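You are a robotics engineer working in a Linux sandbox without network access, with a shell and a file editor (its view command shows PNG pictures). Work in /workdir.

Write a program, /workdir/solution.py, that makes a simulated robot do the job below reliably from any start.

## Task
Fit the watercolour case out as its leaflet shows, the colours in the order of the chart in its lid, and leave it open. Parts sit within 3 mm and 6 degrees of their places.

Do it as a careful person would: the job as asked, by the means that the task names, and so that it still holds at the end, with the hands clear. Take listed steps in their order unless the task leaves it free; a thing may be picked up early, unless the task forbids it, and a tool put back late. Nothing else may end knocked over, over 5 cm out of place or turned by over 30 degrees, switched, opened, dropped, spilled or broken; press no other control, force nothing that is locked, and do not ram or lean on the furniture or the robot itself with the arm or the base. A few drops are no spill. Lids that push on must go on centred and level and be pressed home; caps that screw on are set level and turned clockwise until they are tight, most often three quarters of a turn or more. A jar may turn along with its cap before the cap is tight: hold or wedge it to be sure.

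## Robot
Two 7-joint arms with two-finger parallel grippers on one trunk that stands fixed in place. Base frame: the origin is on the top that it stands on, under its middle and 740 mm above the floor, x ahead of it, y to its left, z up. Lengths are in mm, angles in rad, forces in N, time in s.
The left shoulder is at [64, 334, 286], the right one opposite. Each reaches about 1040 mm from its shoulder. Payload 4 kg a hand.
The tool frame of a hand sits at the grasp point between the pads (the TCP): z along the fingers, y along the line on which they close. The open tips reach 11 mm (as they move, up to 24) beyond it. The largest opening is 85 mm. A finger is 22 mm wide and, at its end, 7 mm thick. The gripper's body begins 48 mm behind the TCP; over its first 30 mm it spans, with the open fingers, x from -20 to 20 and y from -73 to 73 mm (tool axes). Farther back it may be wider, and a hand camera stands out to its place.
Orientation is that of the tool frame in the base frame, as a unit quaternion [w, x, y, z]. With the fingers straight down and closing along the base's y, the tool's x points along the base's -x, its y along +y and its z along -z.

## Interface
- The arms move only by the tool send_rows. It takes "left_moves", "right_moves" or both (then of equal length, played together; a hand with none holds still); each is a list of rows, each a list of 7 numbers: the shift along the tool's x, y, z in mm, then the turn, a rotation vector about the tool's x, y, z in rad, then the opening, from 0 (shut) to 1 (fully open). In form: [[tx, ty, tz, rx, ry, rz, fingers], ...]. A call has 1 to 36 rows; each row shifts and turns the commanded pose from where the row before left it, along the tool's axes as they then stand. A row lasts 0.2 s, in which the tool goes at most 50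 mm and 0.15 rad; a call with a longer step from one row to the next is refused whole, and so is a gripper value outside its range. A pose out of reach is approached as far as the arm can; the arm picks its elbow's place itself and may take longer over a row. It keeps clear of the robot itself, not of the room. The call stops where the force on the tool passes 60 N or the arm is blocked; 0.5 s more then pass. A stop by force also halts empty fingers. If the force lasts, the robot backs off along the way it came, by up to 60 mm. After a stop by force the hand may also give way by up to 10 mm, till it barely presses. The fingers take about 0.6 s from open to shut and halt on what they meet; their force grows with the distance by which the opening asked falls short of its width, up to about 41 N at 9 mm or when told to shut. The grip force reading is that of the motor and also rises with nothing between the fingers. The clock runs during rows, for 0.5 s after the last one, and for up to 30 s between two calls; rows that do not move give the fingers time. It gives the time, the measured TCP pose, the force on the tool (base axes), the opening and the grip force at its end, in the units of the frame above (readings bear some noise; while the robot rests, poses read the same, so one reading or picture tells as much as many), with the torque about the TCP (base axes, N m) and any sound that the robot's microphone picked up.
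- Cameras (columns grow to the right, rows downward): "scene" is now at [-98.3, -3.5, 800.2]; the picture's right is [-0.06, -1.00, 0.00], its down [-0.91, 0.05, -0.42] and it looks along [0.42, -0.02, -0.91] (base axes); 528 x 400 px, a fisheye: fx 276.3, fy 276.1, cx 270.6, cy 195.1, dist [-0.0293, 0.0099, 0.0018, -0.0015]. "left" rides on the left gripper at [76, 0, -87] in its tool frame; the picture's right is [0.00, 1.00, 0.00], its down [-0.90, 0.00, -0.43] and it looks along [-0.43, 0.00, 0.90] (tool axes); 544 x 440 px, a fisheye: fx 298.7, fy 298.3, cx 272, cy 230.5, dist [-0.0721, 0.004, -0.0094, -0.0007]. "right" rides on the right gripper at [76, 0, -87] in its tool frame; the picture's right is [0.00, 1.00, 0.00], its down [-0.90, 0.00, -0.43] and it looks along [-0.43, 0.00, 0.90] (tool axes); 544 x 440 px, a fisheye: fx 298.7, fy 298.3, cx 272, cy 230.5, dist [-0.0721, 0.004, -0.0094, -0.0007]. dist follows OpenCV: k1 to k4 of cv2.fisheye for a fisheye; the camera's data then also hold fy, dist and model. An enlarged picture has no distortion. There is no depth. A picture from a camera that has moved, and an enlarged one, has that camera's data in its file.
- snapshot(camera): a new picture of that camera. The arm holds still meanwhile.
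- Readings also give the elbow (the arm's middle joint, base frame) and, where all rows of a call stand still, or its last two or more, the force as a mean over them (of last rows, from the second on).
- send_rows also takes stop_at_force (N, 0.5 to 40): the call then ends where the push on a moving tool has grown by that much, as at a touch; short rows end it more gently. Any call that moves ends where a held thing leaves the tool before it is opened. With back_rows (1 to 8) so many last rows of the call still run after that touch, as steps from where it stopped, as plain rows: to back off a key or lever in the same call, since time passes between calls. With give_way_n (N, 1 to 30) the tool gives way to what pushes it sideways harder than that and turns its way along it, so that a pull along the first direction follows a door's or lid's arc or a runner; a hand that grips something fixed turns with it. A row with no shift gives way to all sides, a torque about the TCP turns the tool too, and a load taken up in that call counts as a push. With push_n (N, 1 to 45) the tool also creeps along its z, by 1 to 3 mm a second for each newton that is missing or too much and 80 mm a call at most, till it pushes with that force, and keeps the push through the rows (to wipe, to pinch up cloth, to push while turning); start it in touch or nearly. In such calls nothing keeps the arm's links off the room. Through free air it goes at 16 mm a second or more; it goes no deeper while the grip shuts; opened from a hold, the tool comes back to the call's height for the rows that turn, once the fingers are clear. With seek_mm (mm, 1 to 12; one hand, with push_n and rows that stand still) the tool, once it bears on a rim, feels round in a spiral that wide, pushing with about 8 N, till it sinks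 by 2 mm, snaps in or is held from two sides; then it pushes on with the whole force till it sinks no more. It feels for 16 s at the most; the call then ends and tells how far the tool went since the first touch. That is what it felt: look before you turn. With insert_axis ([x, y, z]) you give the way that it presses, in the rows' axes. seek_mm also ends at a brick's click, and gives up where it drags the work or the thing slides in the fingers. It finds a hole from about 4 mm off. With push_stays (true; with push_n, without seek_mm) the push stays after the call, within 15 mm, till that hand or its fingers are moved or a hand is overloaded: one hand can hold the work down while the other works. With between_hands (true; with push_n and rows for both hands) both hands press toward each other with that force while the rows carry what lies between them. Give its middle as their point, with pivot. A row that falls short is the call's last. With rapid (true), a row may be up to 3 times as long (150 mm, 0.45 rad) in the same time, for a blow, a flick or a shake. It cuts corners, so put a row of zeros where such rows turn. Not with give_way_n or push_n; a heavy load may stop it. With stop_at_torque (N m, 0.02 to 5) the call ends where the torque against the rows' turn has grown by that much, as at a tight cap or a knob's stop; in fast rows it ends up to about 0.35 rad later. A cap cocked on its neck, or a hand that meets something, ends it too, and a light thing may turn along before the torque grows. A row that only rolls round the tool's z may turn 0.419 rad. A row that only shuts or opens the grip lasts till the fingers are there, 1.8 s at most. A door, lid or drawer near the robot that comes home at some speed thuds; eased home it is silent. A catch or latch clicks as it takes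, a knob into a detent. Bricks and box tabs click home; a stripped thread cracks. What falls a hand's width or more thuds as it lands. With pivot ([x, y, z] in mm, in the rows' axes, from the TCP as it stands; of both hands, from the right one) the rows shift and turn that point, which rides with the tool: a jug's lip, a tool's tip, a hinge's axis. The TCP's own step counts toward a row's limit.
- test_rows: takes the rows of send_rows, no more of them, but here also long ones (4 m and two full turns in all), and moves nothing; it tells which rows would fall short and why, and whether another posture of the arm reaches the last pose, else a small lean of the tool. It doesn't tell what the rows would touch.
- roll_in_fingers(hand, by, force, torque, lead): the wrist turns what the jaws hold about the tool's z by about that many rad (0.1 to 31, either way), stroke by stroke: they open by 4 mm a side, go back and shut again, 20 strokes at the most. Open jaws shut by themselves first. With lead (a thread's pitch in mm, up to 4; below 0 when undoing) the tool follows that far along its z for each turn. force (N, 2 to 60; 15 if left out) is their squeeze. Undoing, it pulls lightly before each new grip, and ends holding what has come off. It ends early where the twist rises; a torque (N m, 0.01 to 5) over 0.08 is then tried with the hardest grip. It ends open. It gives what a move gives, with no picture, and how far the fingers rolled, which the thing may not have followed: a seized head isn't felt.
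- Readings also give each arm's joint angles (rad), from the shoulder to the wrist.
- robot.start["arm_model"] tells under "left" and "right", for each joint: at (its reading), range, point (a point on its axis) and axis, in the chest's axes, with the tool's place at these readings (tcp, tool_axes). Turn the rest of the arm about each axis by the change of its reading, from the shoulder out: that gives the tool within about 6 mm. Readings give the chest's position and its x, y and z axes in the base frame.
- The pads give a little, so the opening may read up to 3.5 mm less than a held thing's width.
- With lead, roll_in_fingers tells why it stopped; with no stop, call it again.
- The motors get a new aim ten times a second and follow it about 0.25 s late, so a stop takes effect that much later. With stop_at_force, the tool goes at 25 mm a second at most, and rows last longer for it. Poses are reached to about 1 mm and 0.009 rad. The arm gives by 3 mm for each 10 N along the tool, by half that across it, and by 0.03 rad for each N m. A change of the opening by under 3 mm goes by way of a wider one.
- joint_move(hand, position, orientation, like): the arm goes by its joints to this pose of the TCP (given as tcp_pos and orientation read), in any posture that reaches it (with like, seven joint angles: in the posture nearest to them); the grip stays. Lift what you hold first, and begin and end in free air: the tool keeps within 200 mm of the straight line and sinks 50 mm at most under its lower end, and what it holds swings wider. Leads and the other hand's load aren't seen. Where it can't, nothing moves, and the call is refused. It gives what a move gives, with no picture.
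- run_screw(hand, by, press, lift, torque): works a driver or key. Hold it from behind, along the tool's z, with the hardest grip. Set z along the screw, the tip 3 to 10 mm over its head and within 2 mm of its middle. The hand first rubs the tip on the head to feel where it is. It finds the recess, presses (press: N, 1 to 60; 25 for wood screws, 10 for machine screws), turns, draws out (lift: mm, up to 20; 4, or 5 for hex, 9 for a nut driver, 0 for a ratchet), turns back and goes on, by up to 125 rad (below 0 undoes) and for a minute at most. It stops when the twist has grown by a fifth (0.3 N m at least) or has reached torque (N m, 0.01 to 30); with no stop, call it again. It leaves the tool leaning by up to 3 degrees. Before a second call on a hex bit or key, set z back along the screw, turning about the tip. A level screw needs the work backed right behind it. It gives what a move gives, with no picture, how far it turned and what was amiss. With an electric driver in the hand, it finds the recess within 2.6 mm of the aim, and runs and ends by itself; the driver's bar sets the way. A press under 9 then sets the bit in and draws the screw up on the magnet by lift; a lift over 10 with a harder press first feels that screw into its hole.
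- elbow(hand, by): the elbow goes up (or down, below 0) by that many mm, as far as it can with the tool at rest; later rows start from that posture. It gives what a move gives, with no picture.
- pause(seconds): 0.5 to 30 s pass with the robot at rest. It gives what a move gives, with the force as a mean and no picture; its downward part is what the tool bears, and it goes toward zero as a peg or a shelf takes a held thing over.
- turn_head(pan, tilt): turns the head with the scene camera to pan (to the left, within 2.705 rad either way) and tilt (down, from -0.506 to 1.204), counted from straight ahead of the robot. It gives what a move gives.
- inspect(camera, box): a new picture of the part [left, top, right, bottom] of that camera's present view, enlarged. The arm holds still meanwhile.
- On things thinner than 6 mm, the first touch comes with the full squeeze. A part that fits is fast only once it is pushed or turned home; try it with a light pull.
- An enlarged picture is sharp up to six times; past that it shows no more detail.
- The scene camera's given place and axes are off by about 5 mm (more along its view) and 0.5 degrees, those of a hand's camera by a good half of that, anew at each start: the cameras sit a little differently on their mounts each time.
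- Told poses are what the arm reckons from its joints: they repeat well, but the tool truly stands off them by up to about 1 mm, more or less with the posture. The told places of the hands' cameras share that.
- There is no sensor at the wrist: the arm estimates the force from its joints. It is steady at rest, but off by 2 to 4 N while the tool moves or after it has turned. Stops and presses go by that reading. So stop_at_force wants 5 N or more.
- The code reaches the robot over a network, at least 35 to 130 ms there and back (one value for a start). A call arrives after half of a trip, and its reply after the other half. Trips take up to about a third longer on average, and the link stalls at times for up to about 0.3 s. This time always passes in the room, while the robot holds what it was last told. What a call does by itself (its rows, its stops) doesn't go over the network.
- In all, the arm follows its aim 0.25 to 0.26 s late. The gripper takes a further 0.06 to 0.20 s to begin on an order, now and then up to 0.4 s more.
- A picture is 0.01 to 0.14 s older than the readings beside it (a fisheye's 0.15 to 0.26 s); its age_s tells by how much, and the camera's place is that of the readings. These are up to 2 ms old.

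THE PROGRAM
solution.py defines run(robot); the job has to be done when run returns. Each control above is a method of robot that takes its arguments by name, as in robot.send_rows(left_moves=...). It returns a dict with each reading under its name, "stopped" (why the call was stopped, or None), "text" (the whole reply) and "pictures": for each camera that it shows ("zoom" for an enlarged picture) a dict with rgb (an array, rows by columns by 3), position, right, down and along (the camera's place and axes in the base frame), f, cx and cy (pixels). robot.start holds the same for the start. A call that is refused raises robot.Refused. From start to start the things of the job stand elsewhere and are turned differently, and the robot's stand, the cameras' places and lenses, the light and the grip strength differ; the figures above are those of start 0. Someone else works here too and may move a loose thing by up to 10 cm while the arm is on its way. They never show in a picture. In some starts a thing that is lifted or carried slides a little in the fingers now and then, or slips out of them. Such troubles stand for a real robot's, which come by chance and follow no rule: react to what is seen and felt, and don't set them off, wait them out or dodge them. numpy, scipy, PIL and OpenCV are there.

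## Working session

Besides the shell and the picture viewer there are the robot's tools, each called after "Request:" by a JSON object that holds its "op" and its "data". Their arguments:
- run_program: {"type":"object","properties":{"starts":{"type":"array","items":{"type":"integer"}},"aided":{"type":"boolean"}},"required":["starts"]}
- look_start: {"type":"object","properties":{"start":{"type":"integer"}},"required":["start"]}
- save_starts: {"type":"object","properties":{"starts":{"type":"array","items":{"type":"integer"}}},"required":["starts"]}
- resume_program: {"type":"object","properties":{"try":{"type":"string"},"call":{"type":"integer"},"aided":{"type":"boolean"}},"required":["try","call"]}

Start 0 reads:
clock: 0.0
left_tcp_pos: [535.3, -94.1, 256.4]
left_orientation: [0.0, 0.0, 1.0, 0.0]
left_force: [0.0, 0.0, 0.0]
left_torque: [0.0, 0.0, 0.0]
left_width: 85.2
left_finger_force: 0.1
left_joint angles: [0.749, 0.873, 0.073, 0.665, -0.056, 1.604, 2.436]
left_elbow: [299.9, 114.0, 556.0]
right_tcp_pos: [522.9, -542.7, 276.4]
right_orientation: [0.001, -0.001, 1.0, -0.001]
right_force: [0.0, 0.0, 0.0]
right_torque: [0.0, 0.0, 0.0]
right_width: 85.2
right_finger_force: 0.1
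right_joint angles: [-0.03, 0.555, 0.703, 1.311, -0.354, 1.4, -2.423]
right_elbow: [285.0, -344.1, 640.9]
chest position: [0.1, 0.0, 285.9]
chest axes: [[1.0, 0.0, 0.0], [0.0, 1.0, 0.0], [0.0, 0.0, 1.0]]
head pan, tilt: [-0.056, 1.14]
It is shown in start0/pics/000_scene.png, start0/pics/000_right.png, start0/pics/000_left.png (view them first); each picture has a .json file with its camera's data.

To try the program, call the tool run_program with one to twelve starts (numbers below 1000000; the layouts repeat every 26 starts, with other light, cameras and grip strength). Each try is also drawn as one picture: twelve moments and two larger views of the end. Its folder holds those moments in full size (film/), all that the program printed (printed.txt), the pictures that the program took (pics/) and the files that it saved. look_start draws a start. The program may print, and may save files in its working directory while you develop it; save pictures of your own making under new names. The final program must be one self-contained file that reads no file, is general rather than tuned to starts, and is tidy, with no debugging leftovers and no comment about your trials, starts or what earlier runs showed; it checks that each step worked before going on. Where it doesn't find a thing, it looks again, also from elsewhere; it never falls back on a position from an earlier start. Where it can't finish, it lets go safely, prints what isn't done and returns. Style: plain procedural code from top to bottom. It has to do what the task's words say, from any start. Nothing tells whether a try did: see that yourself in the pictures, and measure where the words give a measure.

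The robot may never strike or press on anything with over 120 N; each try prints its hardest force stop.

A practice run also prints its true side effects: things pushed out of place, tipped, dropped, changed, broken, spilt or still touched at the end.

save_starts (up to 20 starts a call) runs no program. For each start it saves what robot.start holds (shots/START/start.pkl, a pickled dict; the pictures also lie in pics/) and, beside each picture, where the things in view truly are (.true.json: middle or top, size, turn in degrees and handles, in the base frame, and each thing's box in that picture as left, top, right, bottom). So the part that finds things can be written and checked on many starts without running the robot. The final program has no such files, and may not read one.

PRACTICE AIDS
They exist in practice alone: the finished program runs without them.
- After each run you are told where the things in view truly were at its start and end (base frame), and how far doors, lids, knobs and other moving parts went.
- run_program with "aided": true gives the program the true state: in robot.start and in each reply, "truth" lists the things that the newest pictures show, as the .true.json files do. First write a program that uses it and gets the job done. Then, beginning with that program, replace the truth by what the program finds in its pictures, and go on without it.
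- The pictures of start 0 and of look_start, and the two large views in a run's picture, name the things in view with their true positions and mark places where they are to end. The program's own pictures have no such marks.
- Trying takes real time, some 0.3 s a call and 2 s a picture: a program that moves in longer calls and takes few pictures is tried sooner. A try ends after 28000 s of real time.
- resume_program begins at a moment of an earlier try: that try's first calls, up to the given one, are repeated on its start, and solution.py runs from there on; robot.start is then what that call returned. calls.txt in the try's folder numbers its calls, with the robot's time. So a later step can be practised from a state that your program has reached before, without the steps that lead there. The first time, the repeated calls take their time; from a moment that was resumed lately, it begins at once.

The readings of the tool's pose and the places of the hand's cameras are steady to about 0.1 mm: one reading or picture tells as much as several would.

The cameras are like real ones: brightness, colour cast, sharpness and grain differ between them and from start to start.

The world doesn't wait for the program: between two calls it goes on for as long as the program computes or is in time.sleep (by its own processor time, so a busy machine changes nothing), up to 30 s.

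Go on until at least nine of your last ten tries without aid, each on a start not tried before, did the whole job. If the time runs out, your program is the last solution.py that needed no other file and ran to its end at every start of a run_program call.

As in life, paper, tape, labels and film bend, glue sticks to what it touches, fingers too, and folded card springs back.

```bash
cd /workdir; ls -laR . | head -50; cat start0/pics/*.json; nproc; free -g; python3 -c "import cv2, scipy, numpy; print(cv2.__version__, scipy.__version__, numpy.__version__)"; python3 --version
```

```text
.:
total 16
drwxr-xr-x  4 agent agent 4096 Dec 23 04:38 .
drwxr-xr-x 22 root  root  4096 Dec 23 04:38 ..
drwxr-xr-x  2 agent agent 4096 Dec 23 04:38 pics
drwxr-xr-x  3 agent agent 4096 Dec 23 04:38 start0

./pics:
total 8
drwxr-xr-x 2 agent agent 4096 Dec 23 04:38 .
drwxr-xr-x 4 agent agent 4096 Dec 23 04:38 ..

./start0:
total 12
drwxr-xr-x 3 agent agent 4096 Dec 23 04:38 .
drwxr-xr-x 4 agent agent 4096 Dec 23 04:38 ..
drwxr-xr-x 2 agent agent 4096 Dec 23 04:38 pics

./start0/pics:
total 1080
drwxr-xr-x 2 agent agent   4096 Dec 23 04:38 .
drwxr-xr-x 3 agent agent   4096 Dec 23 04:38 ..
-rw-r--r-- 1 agent agent    271 Jan  1  1970 000_left.json
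-rw-r--r-- 1 agent agent 358276 Jan  1  1970 000_left.png
-rw-r--r-- 1 agent agent    272 Jan  1  1970 000_right.json
-rw-r--r-- 1 agent agent 386599 Jan  1  1970 000_right.png
-rw-r--r-- 1 agent agent    271 Jan  1  1970 000_scene.json
-rw-r--r-- 1 agent agent 332924 Jan  1  1970 000_scene.png
{"position": [458.4, -94.4, 342.4], "right": [-0.0007, 1.0, -0.0011], "down": [0.9025, 0.0011, 0.4308], "along": [0.4308, -0.0007, -0.9025], "f": 298.7, "cx": 272.0, "cy": 230.5, "fy": 298.3, "dist": [-0.0721, 0.004, -0.0094, -0.0007], "model": "fisheye", "age_s": 0.184}{"position": [446.0, -543.2, 362.1], "right": [-0.0015, 1.0, -0.0028], "down": [0.9015, 0.0026, 0.4328], "along": [0.4328, -0.0019, -0.9015], "f": 298.7, "cx": 272.0, "cy": 230.5, "fy": 298.3, "dist": [-0.0721, 0.004, -0.0094, -0.0007], "model": "fisheye", "age_s": 0.252}{"position": [-98.3, -3.5, 800.2], "right": [-0.0557, -0.9984, 0.0], "down": [-0.9073, 0.0507, -0.4173], "along": [0.4167, -0.0233, -0.9088], "f": 276.3, "cx": 270.6, "cy": 195.1, "fy": 276.1, "dist": [-0.0293, 0.0099, 0.0018, -0.0015], "model": "fisheye", "age_s": 0.26}2
               total        used        free      shared  buff/cache   available
Mem:               3           0           3           0           0           3
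Swap:              0           0           0
4.12.0 1.16.1 2.3.5
Python 3.13.15
```

View /workdir/start0/pics/000_scene.png

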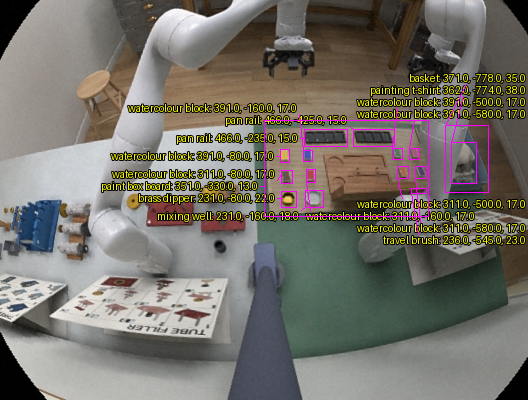

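View /workdir/start0/pics/000_left.png

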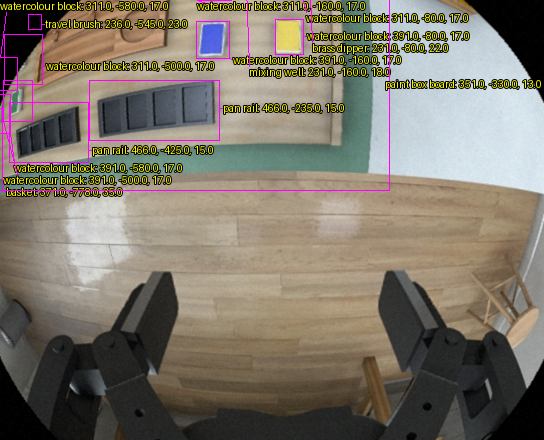

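View /workdir/start0/pics/000_right.png

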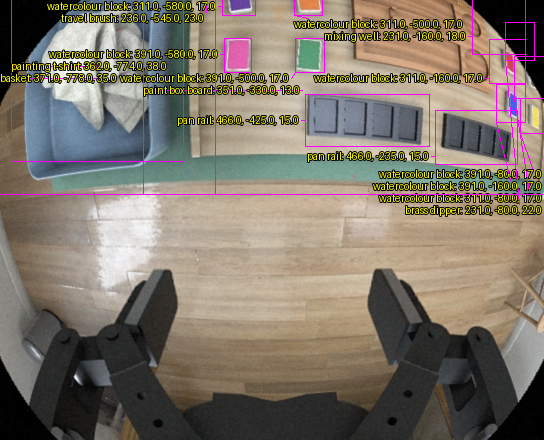

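Request:
{"op": "save_starts", "data": {"starts": [0,1,2,3,4,5,6,7,8,9,10,11,12,13,14,15,16,17,18,19]}}

```text
shots/0: start.pkl, pics/000_scene.true.json, pics/000_right.true.json, pics/000_left.true.json
shots/1: start.pkl, pics/000_scene.true.json, pics/000_right.true.json, pics/000_left.true.json
shots/2: start.pkl, pics/000_scene.true.json, pics/000_right.true.json, pics/000_left.true.json
shots/3: start.pkl, pics/000_scene.true.json, pics/000_right.true.json, pics/000_left.true.json
shots/4: start.pkl, pics/000_scene.true.json, pics/000_right.true.json, pics/000_left.true.json
shots/5: start.pkl, pics/000_scene.true.json, pics/000_right.true.json, pics/000_left.true.json
shots/6: start.pkl, pics/000_scene.true.json, pics/000_right.true.json, pics/000_left.true.json
shots/7: start.pkl, pics/000_scene.true.json, pics/000_right.true.json, pics/000_left.true.json
shots/8: start.pkl, pics/000_scene.true.json, pics/000_right.true.json, pics/000_left.true.json
shots/9: start.pkl, pics/000_scene.true.json, pics/000_right.true.json, pics/000_left.true.json
shots/10: start.pkl, pics/000_scene.true.json, pics/000_right.true.json, pics/000_left.true.json
shots/11: start.pkl, pics/000_scene.true.json, pics/000_right.true.json, pics/000_left.true.json
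shots/12: start.pkl, pics/000_scene.true.json, pics/000_right.true.json, pics/000_left.true.json
shots/13: start.pkl, pics/000_scene.true.json, pics/000_right.true.json, pics/000_left.true.json
shots/14: start.pkl, pics/000_scene.true.json, pics/000_right.true.json, pics/000_left.true.json
shots/15: start.pkl, pics/000_scene.true.json, pics/000_right.true.json, pics/000_left.true.json
shots/16: start.pkl, pics/000_scene.true.json, pics/000_right.true.json, pics/000_left.true.json
shots/17: start.pkl, pics/000_scene.true.json, pics/000_right.true.json, pics/000_left.true.json
shots/18: start.pkl, pics/000_scene.true.json, pics/000_right.true.json, pics/000_left.true.json
shots/19: start.pkl, pics/000_scene.true.json, pics/000_right.true.json, pics/000_left.true.json
```

Request:
{"op": "look_start", "data": {"start": 1}}

```text
clock: 0.0
left_tcp_pos: [536.9, -83.7, 305.7]
left_orientation: [0.0, 0.0, 1.0, 0.0]
left_force: [0.0, 0.0, 0.0]
left_torque: [0.0, 0.0, 0.0]
left_width: 85.1
left_finger_force: 0.2
left_joint angles: [0.73, 0.871, 0.072, 0.511, -0.056, 1.759, 2.447]
left_elbow: [304.0, 118.8, 555.9]
right_tcp_pos: [404.1, -479.9, 275.9]
right_orientation: [0.0, 0.0, 1.0, 0.0]
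right_force: [0.0, 0.0, 0.0]
right_torque: [0.0, 0.0, 0.0]
right_width: 85.1
right_finger_force: 0.1
right_joint angles: [0.272, 0.241, 0.859, 1.765, -0.192, 1.223, -2.503]
right_elbow: [163.1, -309.1, 693.1]
chest position: [0.1, -0.1, 285.6]
chest axes: [[1.0, -0.0002, 0.0], [0.0002, 1.0, 0.0], [0.0, 0.0, 1.0]]
head pan, tilt: [-0.686, 1.201]
pictures: runs/002_start1/pics/000_scene.png, runs/002_start1/pics/000_right.png, runs/002_start1/pics/000_left.png
```

```bash
cd /workdir; ls shots/0 shots/0/pics; python3 -c "
import json
for t in json.load(open('shots/0/pics/000_scene.true.json')): print(t)
" ; python3 -c "
import pickle
s=pickle.load(open('shots/0/start.pkl','rb'))
for k,v in s.items():
    if k=='pictures':
        for c,p in v.items(): print(c,{a:(b if a!='rgb' else b.shape) for a,b in p.items()})
    else: print(k,v)
"
```

```text
shots/0:
pics
start.pkl

shots/0/pics:
000_left.json
000_left.png
000_left.true.json
000_right.json
000_right.png
000_right.true.json
000_scene.json
000_scene.png
000_scene.true.json
time_s
things
stopped None
text clock: 0.0
left_tcp_pos: [535.3, -94.1, 256.4]
left_orientation: [0.0, 0.0, 1.0, 0.0]
left_force: [0.0, 0.0, 0.0]
left_torque: [0.0, 0.0, 0.0]
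left_width: 85.2
left_finger_force: 0.1
left_joint angles: [0.749, 0.873, 0.073, 0.665, -0.056, 1.604, 2.436]
left_elbow: [299.9, 114.0, 556.0]
right_tcp_pos: [522.9, -542.7, 276.4]
right_orientation: [0.001, -0.001, 1.0, -0.001]
right_force: [0.0, 0.0, 0.0]
right_torque: [0.0, 0.0, 0.0]
right_width: 85.2
right_finger_force: 0.1
right_joint angles: [-0.03, 0.555, 0.703, 1.311, -0.354, 1.4, -2.423]
right_elbow: [285.0, -344.1, 640.9]
chest position: [0.1, 0.0, 285.9]
chest axes: [[1.0, 0.0, 0.0], [0.0, 1.0, 0.0], [0.0, 0.0, 1.0]]
head pan, tilt: [-0.056, 1.14]
clock 0.0
left_tcp_pos [535.3, -94.1, 256.4]
left_orientation [0.0, 0.0, 1.0, 0.0]
left_force [0.0, 0.0, 0.0]
left_torque [0.0, 0.0, 0.0]
left_width 85.2
left_finger_force 0.1
left_joint angles [0.749, 0.873, 0.073, 0.665, -0.056, 1.604, 2.436]
left_elbow [299.9, 114.0, 556.0]
right_tcp_pos [522.9, -542.7, 276.4]
right_orientation [0.001, -0.001, 1.0, -0.001]
right_force [0.0, 0.0, 0.0]
right_torque [0.0, 0.0, 0.0]
right_width 85.2
right_finger_force 0.1
right_joint angles [-0.03, 0.555, 0.703, 1.311, -0.354, 1.4, -2.423]
right_elbow [285.0, -344.1, 640.9]
chest position [0.1, 0.0, 285.9]
chest axes [[1.0, 0.0, 0.0], [0.0, 1.0, 0.0], [0.0, 0.0, 1.0]]
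head pan, tilt [-0.056, 1.14]
scene {'position': array([-98.3,  -3.5, 800.2]), 'right': array([-0.0557, -0.9984,  0.    ]), 'down': array([-0.9073,  0.0507, -0.4173]), 'along': array([ 0.4167, -0.0233, -0.9088]), 'f': 276.3, 'cx': 270.6, 'cy': 195.1, 'fy': 276.1, 'dist': array([-0.0293,  0.0099,  0.0018, -0.0015]), 'model': 'fisheye', 'age_s': 0.26, 'rgb': (400, 528, 3)}
right {'position': array([ 446. , -543.2,  362.1]), 'right': array([-0.0015,  1.    , -0.0028]), 'down': array([0.9015, 0.0026, 0.4328]), 'along': array([ 0.4328, -0.0019, -0.9015]), 'f': 298.7, 'cx': 272.0, 'cy': 230.5, 'fy': 298.3, 'dist': array([-0.0721,  0.004 , -0.0094, -0.0007]), 'model': 'fisheye', 'age_s': 0.252, 'rgb': (440, 544, 3)}
left {'position': array([458.4, -94.4, 342.4]), 'right': array([-7.0e-04,  1.0e+00, -1.1e-03]), 'down': array([0.9025, 0.0011, 0.4308]), 'along': array([ 4.308e-01, -7.000e-04, -9.025e-01]), 'f': 298.7, 'cx': 272.0, 'cy': 230.5, 'fy': 298.3, 'dist': array([-0.0721,  0.004 , -0.0094, -0.0007]), 'model': 'fisheye', 'age_s': 0.184, 'rgb': (440, 544, 3)}
arm_model {'left': {'at': [0.74927, 0.87336, 0.07383, 0.66532, -0.05603, 1.60466, 2.43735], 'range': [[-3.05433, 3.05433], [-2.19911, 2.19911], [-3.05433, 3.05433], [0.03491, 2.53073], [-3.05433, 3.05433], [-2.04204, 2.04204], [-3.05433, 3.05433]], 'point': [[60.0, 330.0, -128.3], [63.7, 333.9, 0.0], [186.1, 228.8, 135.2], [300.0, 114.1, 269.9], [454.8, -25.6, 276.5], [535.4, -94.2, 280.1], [535.3, -94.2, 112.6]], 'axis': [[0.0, 0.0, -1.0], [0.6811, 0.7322, 0.0], [0.5612, -0.522, 0.6423], [0.6445, 0.7625, 0.0566], [0.7621, -0.6466, 0.0334], [0.647, 0.7625, 0.0006], [0.0001, 0.0007, -1.0]], 'slides': [False, False, False, False, False, False, False], 'tcp': [535.3, -94.1, -29.4], 'tool_axes': [[-1.0, -0.0007, -0.0001], [-0.0007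, 1.0, 0.0007], [0.0001, 0.0007, -1.0]]}, 'right': {'at': [-0.03019, 0.55536, 0.70424, 1.30987, -0.35413, 1.39906, -2.42252], 'range': [[-3.05433, 3.05433], [-2.19911, 2.19911], [-3.05433, 3.05433], [0.03491, 2.53073], [-3.05433, 3.05433], [-2.04204, 2.04204], [-3.05433, 3.05433]], 'point': [[60.0, -330.0, -128.3], [59.8, -335.4, 0.0], [170.5, -345.1, 178.8], [285.0, -343.7, 355.4], [443.4, -474.0, 318.0], [522.2, -542.6, 300.1], [522.6, -542.6, 132.6]], 'axis': [[0.0, 0.0, 1.0], [0.0302, 0.9995, 0.0], [-0.527, 0.0159, -0.8497], [0.5729, 0.7452, -0.3413], [-0.7425, 0.6482, 0.169], [0.6577, 0.7533, 0.0005], [-0.0019, 0.0009, 1.0]], 'slides': [False, False, False, False, False, False, False], 'tcp': [522.9, -542.7, -9.4], 'tool_axes': [[-1.0, -0.0012, -0.0019], [-0.0012, 1.0, -0.0009], [0.0019, -0.0009, -1.0]]}}
```

View /workdir/runs/002_start1/pics/000_scene.png

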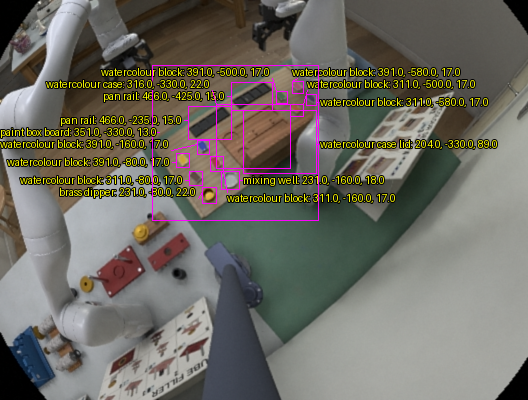

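```bash
cd /workdir; python3 -c "
import json
for s in [0,1]:
  d=json.load(open(f'shots/{s}/pics/000_scene.true.json'))
  print(s)
  for t in d['things']: print(t)
"
python3 -c "
import json,pickle
for s in range(20):
  st=pickle.load(open(f'shots/{s}/start.pkl','rb'))
  print(s, st['left_tcp_pos'], st['right_tcp_pos'], st['head pan, tilt'], st['chest position'])
  seen={}
  for c in ['scene','left','right']:
    d=json.load(open(f'shots/{s}/pics/000_{c}.true.json'))
    for t in d['things']:
      k=(t['name'],str(t.get('middle',t.get('top'))))
      seen[k]=t
  print('   ',[(k[0][-8:],k[1]) for k in sorted(seen)])
"
```

```text
0
{'name': 'pan rail', 'centre': [466.0, -425.0, 15.0], 'size': [150.0, 50.0, 11.0], 'yaw': 90.0, 'tilt': 0, 'foot_top_z': [9.0, 20.0], 'box': [353, 129, 394, 146]}
{'name': 'pan rail', 'centre': [466.0, -235.0, 15.0], 'size': [150.0, 50.0, 11.0], 'yaw': 90.0, 'tilt': 0, 'foot_top_z': [9.0, 20.0], 'box': [304, 129, 347, 146]}
{'name': 'watercolour block', 'centre': [391.0, -80.0, 17.0], 'size': [26.0, 40.0, 15.0], 'yaw': 90.0, 'tilt': 0, 'foot_top_z': [9.0, 24.0], 'box': [280, 149, 289, 162]}
{'name': 'watercolour block', 'centre': [311.0, -500.0, 17.0], 'size': [26.0, 40.0, 15.0], 'yaw': 96.0, 'tilt': 0, 'foot_top_z': [9.0, 24.0], 'box': [397, 166, 408, 178]}
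{'name': 'watercolour block', 'centre': [311.0, -160.0, 17.0], 'size': [26.0, 40.0, 15.0], 'yaw': 85.0, 'tilt': 0, 'foot_top_z': [9.0, 24.0], 'box': [306, 169, 315, 182]}
{'name': 'watercolour block', 'centre': [391.0, -580.0, 17.0], 'size': [26.0, 40.0, 15.0], 'yaw': 88.0, 'tilt': 0, 'foot_top_z': [9.0, 24.0], 'box': [409, 148, 419, 159]}
{'name': 'watercolour block', 'centre': [311.0, -580.0, 17.0], 'size': [26.0, 40.0, 15.0], 'yaw': 97.0, 'tilt': 0, 'foot_top_z': [9.0, 24.0], 'box': [415, 166, 426, 178]}
{'name': 'watercolour block', 'centre': [391.0, -160.0, 17.0], 'size': [26.0, 40.0, 15.0], 'yaw': 86.0, 'tilt': 0, 'foot_top_z': [9.0, 24.0], 'box': [303, 150, 312, 161]}
{'name': 'watercolour block', 'centre': [391.0, -500.0, 17.0], 'size': [26.0, 40.0, 15.0], 'yaw': 86.0, 'tilt': 0, 'foot_top_z': [9.0, 24.0], 'box': [392, 148, 402, 159]}
{'name': 'watercolour block', 'centre': [311.0, -80.0, 17.0], 'size': [26.0, 40.0, 15.0], 'yaw': 97.0, 'tilt': 0, 'foot_top_z': [9.0, 24.0], 'box': [281, 170, 292, 183]}
{'name': 'mixing well', 'centre': [231.0, -160.0, 18.0], 'size': [52.0, 52.0, 18.0], 'yaw': 90.0, 'tilt': 0, 'foot_top_z': [9.0, 27.0], 'box': [305, 190, 323, 207]}
{'name': 'brass dipper', 'centre': [231.0, -80.0, 22.0], 'size': [40.0, 40.0, 26.0], 'yaw': 90.0, 'tilt': 0, 'foot_top_z': [9.0, 35.0], 'box': [281, 191, 296, 207]}
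{'name': 'travel brush', 'centre': [236.0, -545.0, 23.0], 'size': [144.0, 12.0, 12.0], 'yaw': 90.0, 'tilt': 5, 'foot_top_z': [17.0, 29.0], 'box': [411, 188, 426, 193]}
{'name': 'painting t-shirt', 'centre': [362.0, -774.0, 38.0], 'corners': [[476.0, -724.0, 15.0], [420.0, -678.0, 40.0], [264.0, -844.0, 8.0], [308.0, -873.0, 11.0]], 'top_z': 121.0, 'own_corners': [[370.0, -854.0, 6.0], [359.0, -782.0, 5.0], [460.0, -725.0, 5.0], [286.0, -829.0, 5.0]], 'lies_open': 0.2, 'neck': [386.0, -686.0, 12.0], 'box': [451, 142, 476, 183]}
{'name': 'basket', 'centre': [371.0, -778.0, 35.0], 'size': [280.0, 220.0, 70.0], 'yaw': 0.0, 'tilt': 0, 'foot_top_z': [0.0, 70.0], 'box': [445, 125, 488, 192]}
{'name': 'paint box board', 'centre': [351.0, -330.0, 13.0], 'size': [620.0, 330.0, 25.0], 'yaw': 90.0, 'tilt': 0, 'foot_top_z': [0.0, 25.0], 'box': [264, 120, 428, 216]}
1
{'name': 'pan rail', 'centre': [466.0, -425.0, 15.0], 'size': [150.0, 50.0, 11.0], 'yaw': 90.0, 'tilt': 0, 'foot_top_z': [9.0, 20.0], 'box': [231, 82, 272, 110]}
{'name': 'pan rail', 'centre': [466.0, -235.0, 15.0], 'size': [150.0, 50.0, 11.0], 'yaw': 90.0, 'tilt': 0, 'foot_top_z': [9.0, 20.0], 'box': [188, 106, 231, 139]}
{'name': 'watercolour block', 'centre': [391.0, -80.0, 17.0], 'size': [26.0, 40.0, 15.0], 'yaw': 90.0, 'tilt': 0, 'foot_top_z': [9.0, 24.0], 'box': [176, 153, 189, 167]}
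{'name': 'watercolour block', 'centre': [311.0, -500.0, 17.0], 'size': [26.0, 40.0, 15.0], 'yaw': 96.0, 'tilt': 0, 'foot_top_z': [9.0, 24.0], 'box': [290, 104, 303, 116]}
{'name': 'watercolour block', 'centre': [311.0, -160.0, 17.0], 'size': [26.0, 40.0, 15.0], 'yaw': 85.0, 'tilt': 0, 'foot_top_z': [9.0, 24.0], 'box': [210, 156, 223, 171]}
{'name': 'watercolour block', 'centre': [391.0, -580.0, 17.0], 'size': [26.0, 40.0, 15.0], 'yaw': 88.0, 'tilt': 0, 'foot_top_z': [9.0, 24.0], 'box': [292, 81, 303, 93]}
{'name': 'watercolour block', 'centre': [311.0, -580.0, 17.0], 'size': [26.0, 40.0, 15.0], 'yaw': 97.0, 'tilt': 0, 'foot_top_z': [9.0, 24.0], 'box': [306, 94, 316, 105]}
{'name': 'watercolour block', 'centre': [391.0, -160.0, 17.0], 'size': [26.0, 40.0, 15.0], 'yaw': 86.0, 'tilt': 0, 'foot_top_z': [9.0, 24.0], 'box': [197, 140, 209, 154]}
{'name': 'watercolour block', 'centre': [391.0, -500.0, 17.0], 'size': [26.0, 40.0, 15.0], 'yaw': 86.0, 'tilt': 0, 'foot_top_z': [9.0, 24.0], 'box': [276, 91, 287, 103]}
{'name': 'watercolour block', 'centre': [311.0, -80.0, 17.0], 'size': [26.0, 40.0, 15.0], 'yaw': 97.0, 'tilt': 0, 'foot_top_z': [9.0, 24.0], 'box': [189, 171, 202, 185]}
{'name': 'mixing well', 'centre': [231.0, -160.0, 18.0], 'size': [52.0, 52.0, 18.0], 'yaw': 90.0, 'tilt': 0, 'foot_top_z': [9.0, 27.0], 'box': [221, 171, 239, 189]}
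{'name': 'brass dipper', 'centre': [231.0, -80.0, 22.0], 'size': [40.0, 40.0, 26.0], 'yaw': 90.0, 'tilt': 0, 'foot_top_z': [9.0, 35.0], 'box': [202, 187, 216, 203]}
{'name': 'travel brush', 'centre': [235.0, -545.0, 23.0], 'size': [144.0, 12.0, 12.0], 'yaw': 90.0, 'tilt': 5, 'foot_top_z': [17.0, 29.0]}
{'name': 'watercolour case lid', 'centre': [204.0, -330.0, 89.0], 'handles': [[192.0, -330.0, 157.0]], 'moves': 'turns', 'axis': [0.0, -1.0, 0.0], 'pivot': [242.0, -330.0, 22.0], 'now': 105.0, 'shut_open': [0.0, 105.0], 'box': [243, 110, 316, 173]}
{'name': 'paint box board', 'centre': [351.0, -330.0, 13.0], 'size': [620.0, 330.0, 25.0], 'yaw': 90.0, 'tilt': 0, 'foot_top_z': [0.0, 25.0], 'box': [152, 65, 318, 220]}
{'name': 'watercolour case', 'centre': [316.0, -330.0, 22.0], 'size': [228.0, 148.0, 25.0], 'yaw': 90.0, 'tilt': 0, 'foot_top_z': [9.0, 34.0], 'box': [216, 104, 290, 168]}
0 [535.3, -94.1, 256.4] [522.9, -542.7, 276.4] [-0.056, 1.14] [0.1, 0.0, 285.9]
    [('basket', 'None'), ('s dipper', 'None'), ('ing well', 'None'), ('ox board', 'None'), (' t-shirt', 'None'), ('pan rail', 'None'), ('el brush', 'None'), ('ur block', 'None')]
1 [536.9, -83.7, 305.7] [404.1, -479.9, 275.9] [-0.686, 1.201] [0.1, -0.1, 285.6]
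    [('s dipper', 'None'), ('ing well', 'None'), ('ox board', 'None'), ('pan rail', 'None'), ('el brush', 'None'), ('ur block', 'None'), ('our case', 'None'), ('case lid', 'None')]
2 [542.0, -27.6, 323.7] [456.7, -597.7, 276.8] [-0.974, 1.018] [-0.0, 0.0, 285.9]
    [('basket', 'None'), ('s dipper', 'None'), ('ing well', 'None'), ('ox board', 'None'), (' t-shirt', 'None'), ('pan rail', 'None'), ('el brush', 'None'), ('ur block', 'None')]
3 [372.3, -57.1, 246.8] [459.8, -480.1, 353.4] [-0.293, 1.093] [0.0, -0.0, 285.7]
    [('s dipper', 'None'), ('s nozzle', 'None'), ('int tube', 'None'), ('ing well', 'None'), ('pan rail', 'None'), ('el brush', 'None'), ('ur block', 'None'), ('yoke', 'None')]
4 [371.4, -59.0, 268.6] [435.6, -504.8, 354.3] [-0.225, 1.014] [-0.2, 0.1, 285.8]
    [('s dipper', 'None'), ('int tube', 'None'), ('ing well', 'None'), ('pan rail', 'None'), ('el brush', 'None'), ('ur block', 'None'), ('our case', 'None'), ('case lid', 'None')]
5 [542.4, -39.2, 314.7] [477.3, -519.5, 258.9] [-0.843, 1.201] [-0.1, -0.0, 285.9]
    [('s dipper', 'None'), ('ing well', 'None'), ('ox board', 'None'), (' t-shirt', 'None'), ('pan rail', 'None'), ('el brush', 'None'), ('ur block', 'None'), ('our case', 'None')]
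6 [375.8, -12.2, 262.4] [425.6, -460.3, 302.1] [-0.864, 1.072] [0.1, 0.1, 285.9]
    [('s dipper', 'None'), ('s nozzle', 'None'), ('int tube', 'None'), ('ing well', 'None'), ('ox board', 'None'), ('pan rail', 'None'), ('el brush', 'None'), ('ur block', 'None')]
7 [452.3, -82.0, 279.9] [446.9, -496.8, 314.3] [-0.272, 0.901] [0.1, 0.1, 285.9]
    [('s dipper', 'None'), ('int tube', 'None'), ('ing well', 'None'), ('ox board', 'None'), ('pan rail', 'None'), ('el brush', 'None'), ('ur block', 'None'), ('our case', 'None')]
8 [541.9, -38.6, 328.3] [422.4, -597.7, 266.7] [-0.403, 0.728] [-0.1, -0.1, 285.6]
    [('basket', 'None'), ('s dipper', 'None'), ('ing well', 'None'), ('ox board', 'None'), (' t-shirt', 'None'), ('pan rail', 'None'), ('el brush', 'None'), ('ur block', 'None')]
9 [373.1, -52.0, 278.2] [427.1, -612.9, 287.0] [-0.185, 1.201] [-0.1, -0.0, 285.9]
    [('basket', 'None'), ('s dipper', 'None'), ('int tube', 'None'), ('ing well', 'None'), (' t-shirt', 'None'), ('pan rail', 'None'), ('el brush', 'None'), ('ur block', 'None')]
10 [540.7, -51.4, 331.6] [384.3, -584.6, 309.2] [-0.414, 1.082] [-0.1, 0.1, 285.8]
    [('basket', 'None'), ('s dipper', 'None'), ('ing well', 'None'), (' t-shirt', 'None'), ('pan rail', 'None'), ('el brush', 'None'), ('ur block', 'None'), ('case lid', 'None')]
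11 [543.3, -10.5, 319.8] [393.6, -488.2, 297.1] [-0.939, 0.853] [0.1, -0.0, 286.0]
    [('s dipper', 'None'), ('ing well', 'None'), ('ox board', 'None'), (' t-shirt', 'None'), ('pan rail', 'None'), ('el brush', 'None'), ('ur block', 'None'), ('case lid', 'None')]
12 [452.1, -84.1, 266.6] [405.4, -461.9, 330.2] [0.007, 1.094] [0.1, -0.0, 285.8]
    [('s dipper', 'None'), ('ing well', 'None'), ('ox board', 'None'), ('pan rail', 'None'), ('el brush', 'None'), ('ur block', 'None'), ('our case', 'None'), ('case lid', 'None')]
13 [370.1, -68.8, 355.1] [491.4, -534.8, 297.1] [-0.541, 1.004] [-0.0, 0.1, 285.7]
    [('basket', 'None'), ('s dipper', 'None'), ('ing well', 'None'), (' t-shirt', 'None'), ('pan rail', 'None'), ('el brush', 'None'), ('ur block', 'None'), ('case lid', 'None')]
14 [541.8, -37.9, 300.9] [412.4, -477.5, 327.5] [-0.321, 1.136] [-0.0, 0.0, 285.8]
    [('s dipper', 'None'), ('ing well', 'None'), ('ox board', 'None'), (' t-shirt', 'None'), ('pan rail', 'None'), ('el brush', 'None'), ('ur block', 'None'), ('case lid', 'None')]
15 [373.1, -46.7, 272.5] [426.8, -459.4, 313.5] [-0.271, 0.944] [0.1, 0.0, 285.7]
    [('s dipper', 'None'), ('s nozzle', 'None'), ('int tube', 'None'), ('ing well', 'None'), ('pan rail', 'None'), ('el brush', 'None'), ('ur block', 'None'), ('case lid', 'None')]
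16 [542.5, -35.2, 304.7] [425.7, -445.9, 276.6] [-1.133, 0.977] [0.1, -0.2, 285.8]
    [('s dipper', 'None'), ('ing well', 'None'), ('ox board', 'None'), ('pan rail', 'None'), ('el brush', 'None'), ('ur block', 'None'), ('our case', 'None'), ('case lid', 'None')]
17 [540.8, -52.8, 331.5] [414.9, -461.5, 289.1] [-0.78, 0.784] [0.0, -0.2, 285.9]
    [('s dipper', 'None'), ('ing well', 'None'), ('ox board', 'None'), ('pan rail', 'None'), ('el brush', 'None'), ('ur block', 'None'), ('our case', 'None'), ('case lid', 'None')]
18 [374.0, -39.8, 352.6] [485.9, -536.2, 264.7] [-0.084, 0.969] [-0.1, 0.1, 285.7]
    [('s dipper', 'None'), ('int tube', 'None'), ('ing well', 'None'), ('ox board', 'None'), (' t-shirt', 'None'), ('pan rail', 'None'), ('el brush', 'None'), ('ur block', 'None')]
19 [542.3, -23.0, 298.2] [473.1, -585.0, 260.6] [-0.569, 1.201] [0.0, 0.0, 285.8]
    [('basket', 'None'), ('s dipper', 'None'), ('ing well', 'None'), ('ox board', 'None'), (' t-shirt', 'None'), ('pan rail', 'None'), ('el brush', 'None'), ('ur block', 'None')]
```

```bash
cd /workdir; python3 -c "
import json,pickle
for s in range(20):
  seen={}
  for c in ['scene','left','right']:
    d=json.load(open(f'shots/{s}/pics/000_{c}.true.json'))
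    for t in d['things']:
      k=(t['name'],tuple(int(x) for x in t['centre']),t.get('yaw',t.get('now')))
      seen[k]=t
  print(s,' '.join(f'{k[0][-5:]}{k[1][:2]}{k[2]}' for k in sorted(seen,key=str)))
"
python3 -c "
import cv2,numpy as np
ims=[cv2.imread(f'shots/{s}/pics/000_scene.png') for s in range(12)]
cv2.imwrite('/tmp/m.png',np.vstack([np.hstack(ims[i*3:i*3+3]) for i in range(4)]))
"
```

```text
0 asket(371, -778)0.0 ipper(231, -80)90.0  well(231, -160)90.0 board(351, -330)90.0 shirt(362, -774)None  rail(466, -235)90.0  rail(466, -425)90.0 brush(236, -545)90.0 block(311, -160)85.0 block(311, -500)96.0 block(311, -580)97.0 block(311, -80)97.0 block(391, -160)86.0 block(391, -500)86.0 block(391, -580)88.0 block(391, -80)90.0
1 ipper(231, -80)90.0  well(231, -160)90.0 board(351, -330)90.0  rail(466, -235)90.0  rail(466, -425)90.0 brush(235, -545)90.0 block(311, -160)85.0 block(311, -500)96.0 block(311, -580)97.0 block(311, -80)97.0 block(391, -160)86.0 block(391, -500)86.0 block(391, -580)88.0 block(391, -80)90.0 e lid(204, -330)105.0  case(316, -330)90.0
2 asket(371, -778)0.0 ipper(231, -80)90.0  well(231, -160)90.0 board(351, -330)90.0 shirt(362, -774)None  rail(466, -235)90.0  rail(466, -425)90.0 brush(235, -545)90.0 block(311, -160)85.0 block(311, -500)96.0 block(311, -580)97.0 block(311, -80)97.0 block(391, -160)86.0 block(391, -500)86.0 block(391, -580)88.0 block(391, -80)90.0
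3 ipper(231, -80)90.0 ozzle(261, 158)90.0  tube(261, 98)90.0  well(231, -160)90.0  rail(466, -235)90.0  rail(466, -425)90.0 brush(236, -545)90.0 block(311, -160)85.0 block(311, -500)96.0 block(311, -580)97.0 block(311, -80)97.0 block(391, -160)86.0 block(391, -500)86.0 block(391, -580)88.0 block(391, -80)90.0 yoke(166, 122)90.0
4 ipper(231, -30)90.0  tube(261, 148)90.0  well(231, -110)90.0  rail(466, -185)90.0  rail(466, -375)90.0 brush(236, -495)90.0 block(311, -110)85.0 block(311, -30)97.0 block(311, -450)96.0 block(311, -530)97.0 block(391, -110)86.0 block(391, -30)90.0 block(391, -450)86.0 block(391, -530)88.0 e lid(204, -280)105.0  case(316, -280)90.0
5 ipper(231, -80)90.0  well(231, -160)90.0 board(351, -330)90.0 shirt(362, -774)None  rail(466, -235)90.0  rail(466, -425)90.0 brush(235, -545)90.0 block(311, -160)85.0 block(311, -500)96.0 block(311, -580)97.0 block(311, -80)97.0 block(391, -160)86.0 block(391, -500)86.0 block(391, -580)88.0 block(391, -80)90.0  case(316, -330)90.0
6 ipper(231, -80)90.0 ozzle(261, 158)90.0  tube(261, 98)90.0  well(231, -160)90.0 board(351, -330)90.0  rail(466, -235)90.0  rail(466, -425)90.0 brush(235, -545)90.0 block(311, -160)85.0 block(311, -500)96.0 block(311, -580)97.0 block(311, -80)97.0 block(391, -160)86.0 block(391, -500)86.0 block(391, -580)88.0 block(391, -80)90.0
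7 ipper(231, -80)90.0  tube(261, 98)90.0  well(231, -160)90.0 board(351, -330)90.0  rail(466, -235)90.0  rail(466, -425)90.0 brush(236, -545)90.0 block(311, -160)85.0 block(311, -500)96.0 block(311, -580)97.0 block(311, -80)97.0 block(391, -160)86.0 block(391, -500)86.0 block(391, -580)88.0 block(391, -80)90.0  case(316, -330)90.0
8 asket(371, -778)0.0 ipper(231, -80)90.0  well(231, -160)90.0 board(351, -330)90.0 shirt(362, -774)None  rail(466, -235)90.0  rail(466, -425)90.0 brush(236, -545)90.0 block(311, -160)85.0 block(311, -500)96.0 block(311, -580)97.0 block(311, -80)97.0 block(391, -160)86.0 block(391, -500)86.0 block(391, -580)88.0 block(391, -80)90.0
9 asket(371, -728)0.0 ipper(231, -30)90.0  tube(261, 148)90.0  well(231, -110)90.0 shirt(362, -724)None  rail(466, -185)90.0  rail(466, -375)90.0 brush(236, -495)90.0 block(311, -110)85.0 block(311, -30)97.0 block(311, -450)96.0 block(311, -530)97.0 block(391, -110)86.0 block(391, -30)90.0 block(391, -450)86.0 block(391, -530)88.0
10 asket(371, -778)0.0 ipper(231, -80)90.0  well(231, -160)90.0 shirt(362, -774)None  rail(466, -235)90.0  rail(466, -425)90.0 brush(236, -545)90.0 block(311, -160)85.0 block(311, -500)96.0 block(311, -580)97.0 block(311, -80)97.0 block(391, -160)86.0 block(391, -500)86.0 block(391, -580)88.0 block(391, -80)90.0 e lid(204, -330)105.0
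11 ipper(231, -30)90.0  well(231, -110)90.0 board(351, -280)90.0 shirt(362, -724)None  rail(466, -185)90.0  rail(466, -375)90.0 brush(236, -495)90.0 block(311, -110)85.0 block(311, -30)97.0 block(311, -450)96.0 block(311, -530)97.0 block(391, -110)86.0 block(391, -30)90.0 block(391, -450)86.0 block(391, -530)88.0 e lid(204, -280)105.0
12 ipper(231, -30)90.0  well(231, -110)90.0 board(351, -280)90.0  rail(466, -185)90.0  rail(466, -375)90.0 brush(235, -495)90.0 block(311, -110)85.0 block(311, -30)97.0 block(311, -450)96.0 block(311, -530)97.0 block(391, -110)86.0 block(391, -30)90.0 block(391, -450)86.0 block(391, -530)88.0 e lid(204, -280)105.0  case(316, -280)90.0
13 asket(371, -728)0.0 ipper(231, -30)90.0  well(231, -110)90.0 shirt(362, -724)None  rail(466, -185)90.0  rail(466, -375)90.0 brush(236, -495)90.0 block(311, -110)85.0 block(311, -30)97.0 block(311, -450)96.0 block(311, -530)97.0 block(391, -110)86.0 block(391, -30)90.0 block(391, -450)86.0 block(391, -530)88.0 e lid(204, -280)105.0
14 ipper(231, -30)90.0  well(231, -110)90.0 board(351, -280)90.0 shirt(362, -724)None  rail(466, -185)90.0  rail(466, -375)90.0 brush(235, -495)90.0 block(311, -110)85.0 block(311, -30)97.0 block(311, -450)96.0 block(311, -530)97.0 block(391, -110)86.0 block(391, -30)90.0 block(391, -450)86.0 block(391, -530)88.0 e lid(204, -280)105.0
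15 ipper(231, -80)90.0 ozzle(261, 158)90.0  tube(261, 98)90.0  well(231, -160)90.0  rail(466, -235)90.0  rail(466, -425)90.0 brush(235, -545)90.0 block(311, -160)85.0 block(311, -500)96.0 block(311, -580)97.0 block(311, -80)97.0 block(391, -160)86.0 block(391, -500)86.0 block(391, -580)88.0 block(391, -80)90.0 e lid(204, -330)105.0
16 ipper(231, -80)90.0  well(231, -160)90.0 board(351, -330)90.0  rail(466, -235)90.0  rail(466, -425)90.0 brush(235, -545)90.0 block(311, -160)85.0 block(311, -500)96.0 block(311, -580)97.0 block(311, -80)97.0 block(391, -160)86.0 block(391, -500)86.0 block(391, -580)88.0 block(391, -80)90.0 e lid(204, -330)105.0  case(316, -330)90.0
17 ipper(231, -80)90.0  well(231, -160)90.0 board(351, -330)90.0  rail(466, -235)90.0  rail(466, -425)90.0 brush(235, -545)90.0 block(311, -160)85.0 block(311, -500)96.0 block(311, -580)97.0 block(311, -80)97.0 block(391, -160)86.0 block(391, -500)86.0 block(391, -580)88.0 block(391, -80)90.0 e lid(204, -330)105.0  case(316, -330)90.0
18 ipper(231, -80)90.0  tube(261, 98)90.0  well(231, -160)90.0 board(351, -330)90.0 shirt(362, -774)None  rail(466, -235)90.0  rail(466, -425)90.0 brush(235, -545)90.0 block(311, -160)85.0 block(311, -500)96.0 block(311, -580)97.0 block(311, -80)97.0 block(391, -160)86.0 block(391, -500)86.0 block(391, -580)88.0 block(391, -80)90.0
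19 asket(371, -728)0.0 ipper(231, -30)90.0  well(231, -110)90.0 board(351, -280)90.0 shirt(362, -724)None  rail(466, -185)90.0  rail(466, -375)90.0 brush(235, -495)90.0 block(311, -110)85.0 block(311, -30)97.0 block(311, -450)96.0 block(311, -530)97.0 block(391, -110)86.0 block(391, -30)90.0 block(391, -450)86.0 block(391, -530)88.0
```

View /tmp/m.png

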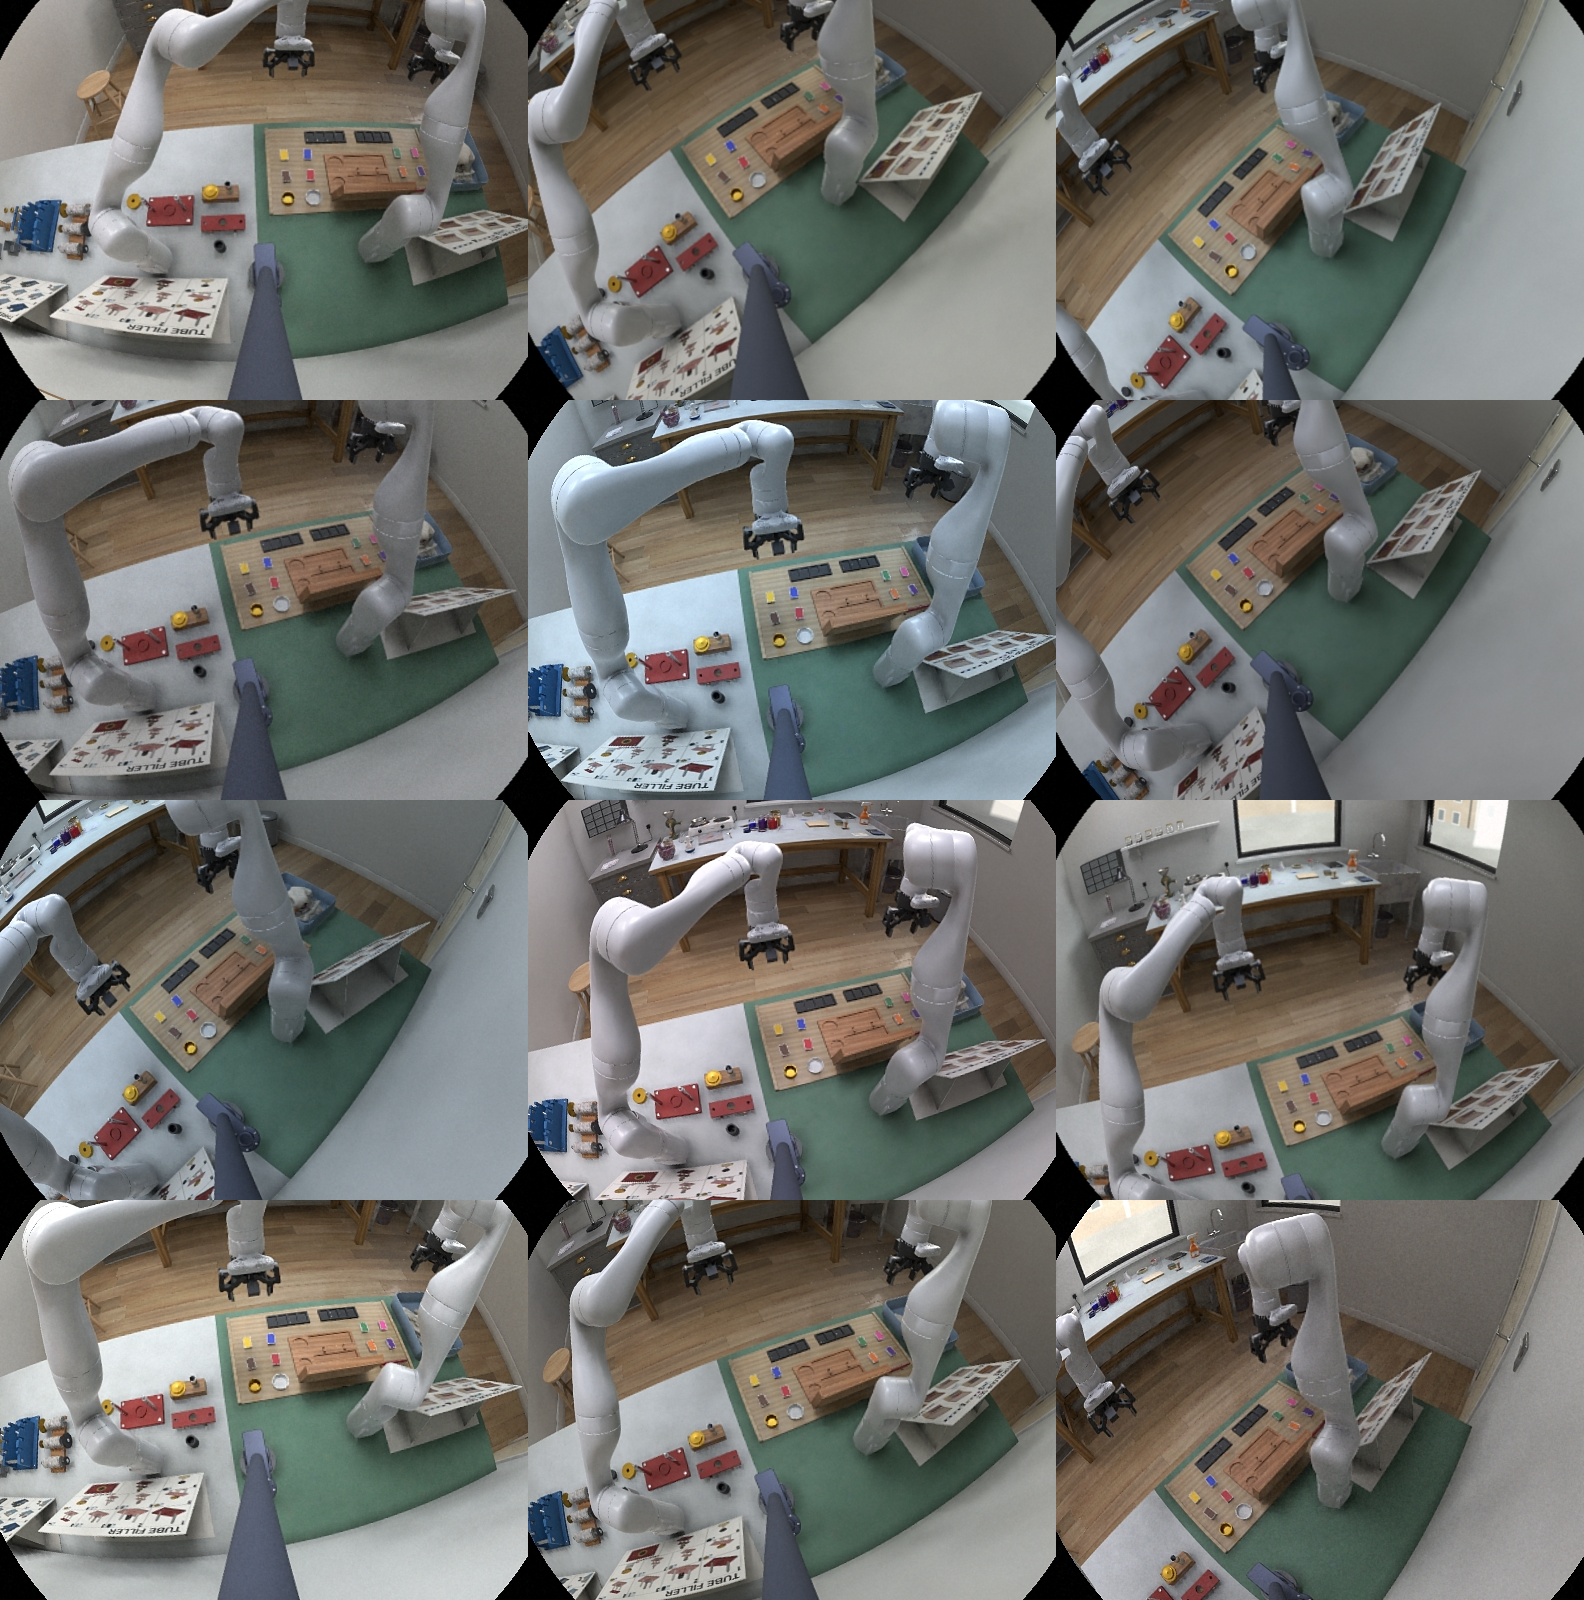

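```bash
mkdir -p /workdir/dev; cd /workdir; cat > dev/base.py <<'EOF'
import numpy as np, cv2
from scipy.spatial.transform import Rotation as Rot

def rot_of(q):
    return Rot.from_quat([q[1], q[2], q[3], q[0]]).as_matrix()

def quat_of(R):
    x, y, z, w = Rot.from_matrix(R).as_quat()
    return [float(w), float(x), float(y), float(z)]

def down(yaw, pitch=0.0):
    """tool x along base yaw, fingers down; pitch turns about tool y"""
    c, s = np.cos(yaw), np.sin(yaw)
    R = np.array([[c, s, 0], [s, -c, 0], [0, 0, -1.0]])
    return R @ Rot.from_rotvec([0, pitch, 0]).as_matrix()

S = {}
def note(r):
    S['last'] = r
    return r

def pose(hand):
    r = S['last']
    return np.array(r[hand + '_tcp_pos'], float), rot_of(r[hand + '_orientation'])

def rows_to(p0, R0, p1, R1, g, step=40.0, turn=0.14):
    rv = Rot.from_matrix(R0.T @ R1).as_rotvec()
    n = int(max(1, np.ceil(np.linalg.norm(p1 - p0) / step), np.ceil(np.linalg.norm(rv) / turn)))
    rows = []
    R = R0
    for i in range(n):
        rows.append([*map(float, R.T @ (p1 - p0) / n), *map(float, rv / n), float(g)])
        R = R @ Rot.from_rotvec(rv / n).as_matrix()
    return rows

def go(robot, hand, p, R, g=1.0, **kw):
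    p0, R0 = pose(hand)
    rows = rows_to(p0, R0, np.array(p, float), R, g)
    while rows:
        r = note(robot.send_rows(**{hand + '_moves': rows[:36]}, **kw))
        rows = rows[36:]
        if r['stopped']:
            print('stopped', r['stopped']); break
    return r
EOF
cat dev/base.py > solution.py; cat >> solution.py <<'EOF'

def run(robot):
    note(robot.start)
    def show(tag):
        r = S['last']
        print(tag, r['clock'], r['right_tcp_pos'], r['right_orientation'], r['right_joint angles'], r['right_elbow'], list(r['pictures']))
    r = go(robot, 'right', [430, -450, 300], down(np.radians(170))); print(r['text']); show('a')
    r = go(robot, 'right', [430, -450, 300], down(np.radians(90))); show('b')
    r = go(robot, 'right', [430, -450, 300], down(0)); show('c')
    robot.snapshot(camera='right')
    r = go(robot, 'right', [420, -600, 280], down(0, -0.7)); show('leaflet')
    r = robot.snapshot(camera='right'); print(r['text'])
    r = robot.inspect(camera='right', box=[136, 60, 408, 280]); print(r['text'])
    r = go(robot, 'right', [400, -330, 200], down(0, -0.4)); show('lid')
    robot.snapshot(camera='right')
    r = go(robot, 'right', [330, -330, 160], down(0)); show('case')
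    robot.snapshot(camera='right')
    r = robot.turn_head(pan=-1.2, tilt=1.1)
    robot.snapshot(camera='scene')
EOF
```

```text
(no output)
```

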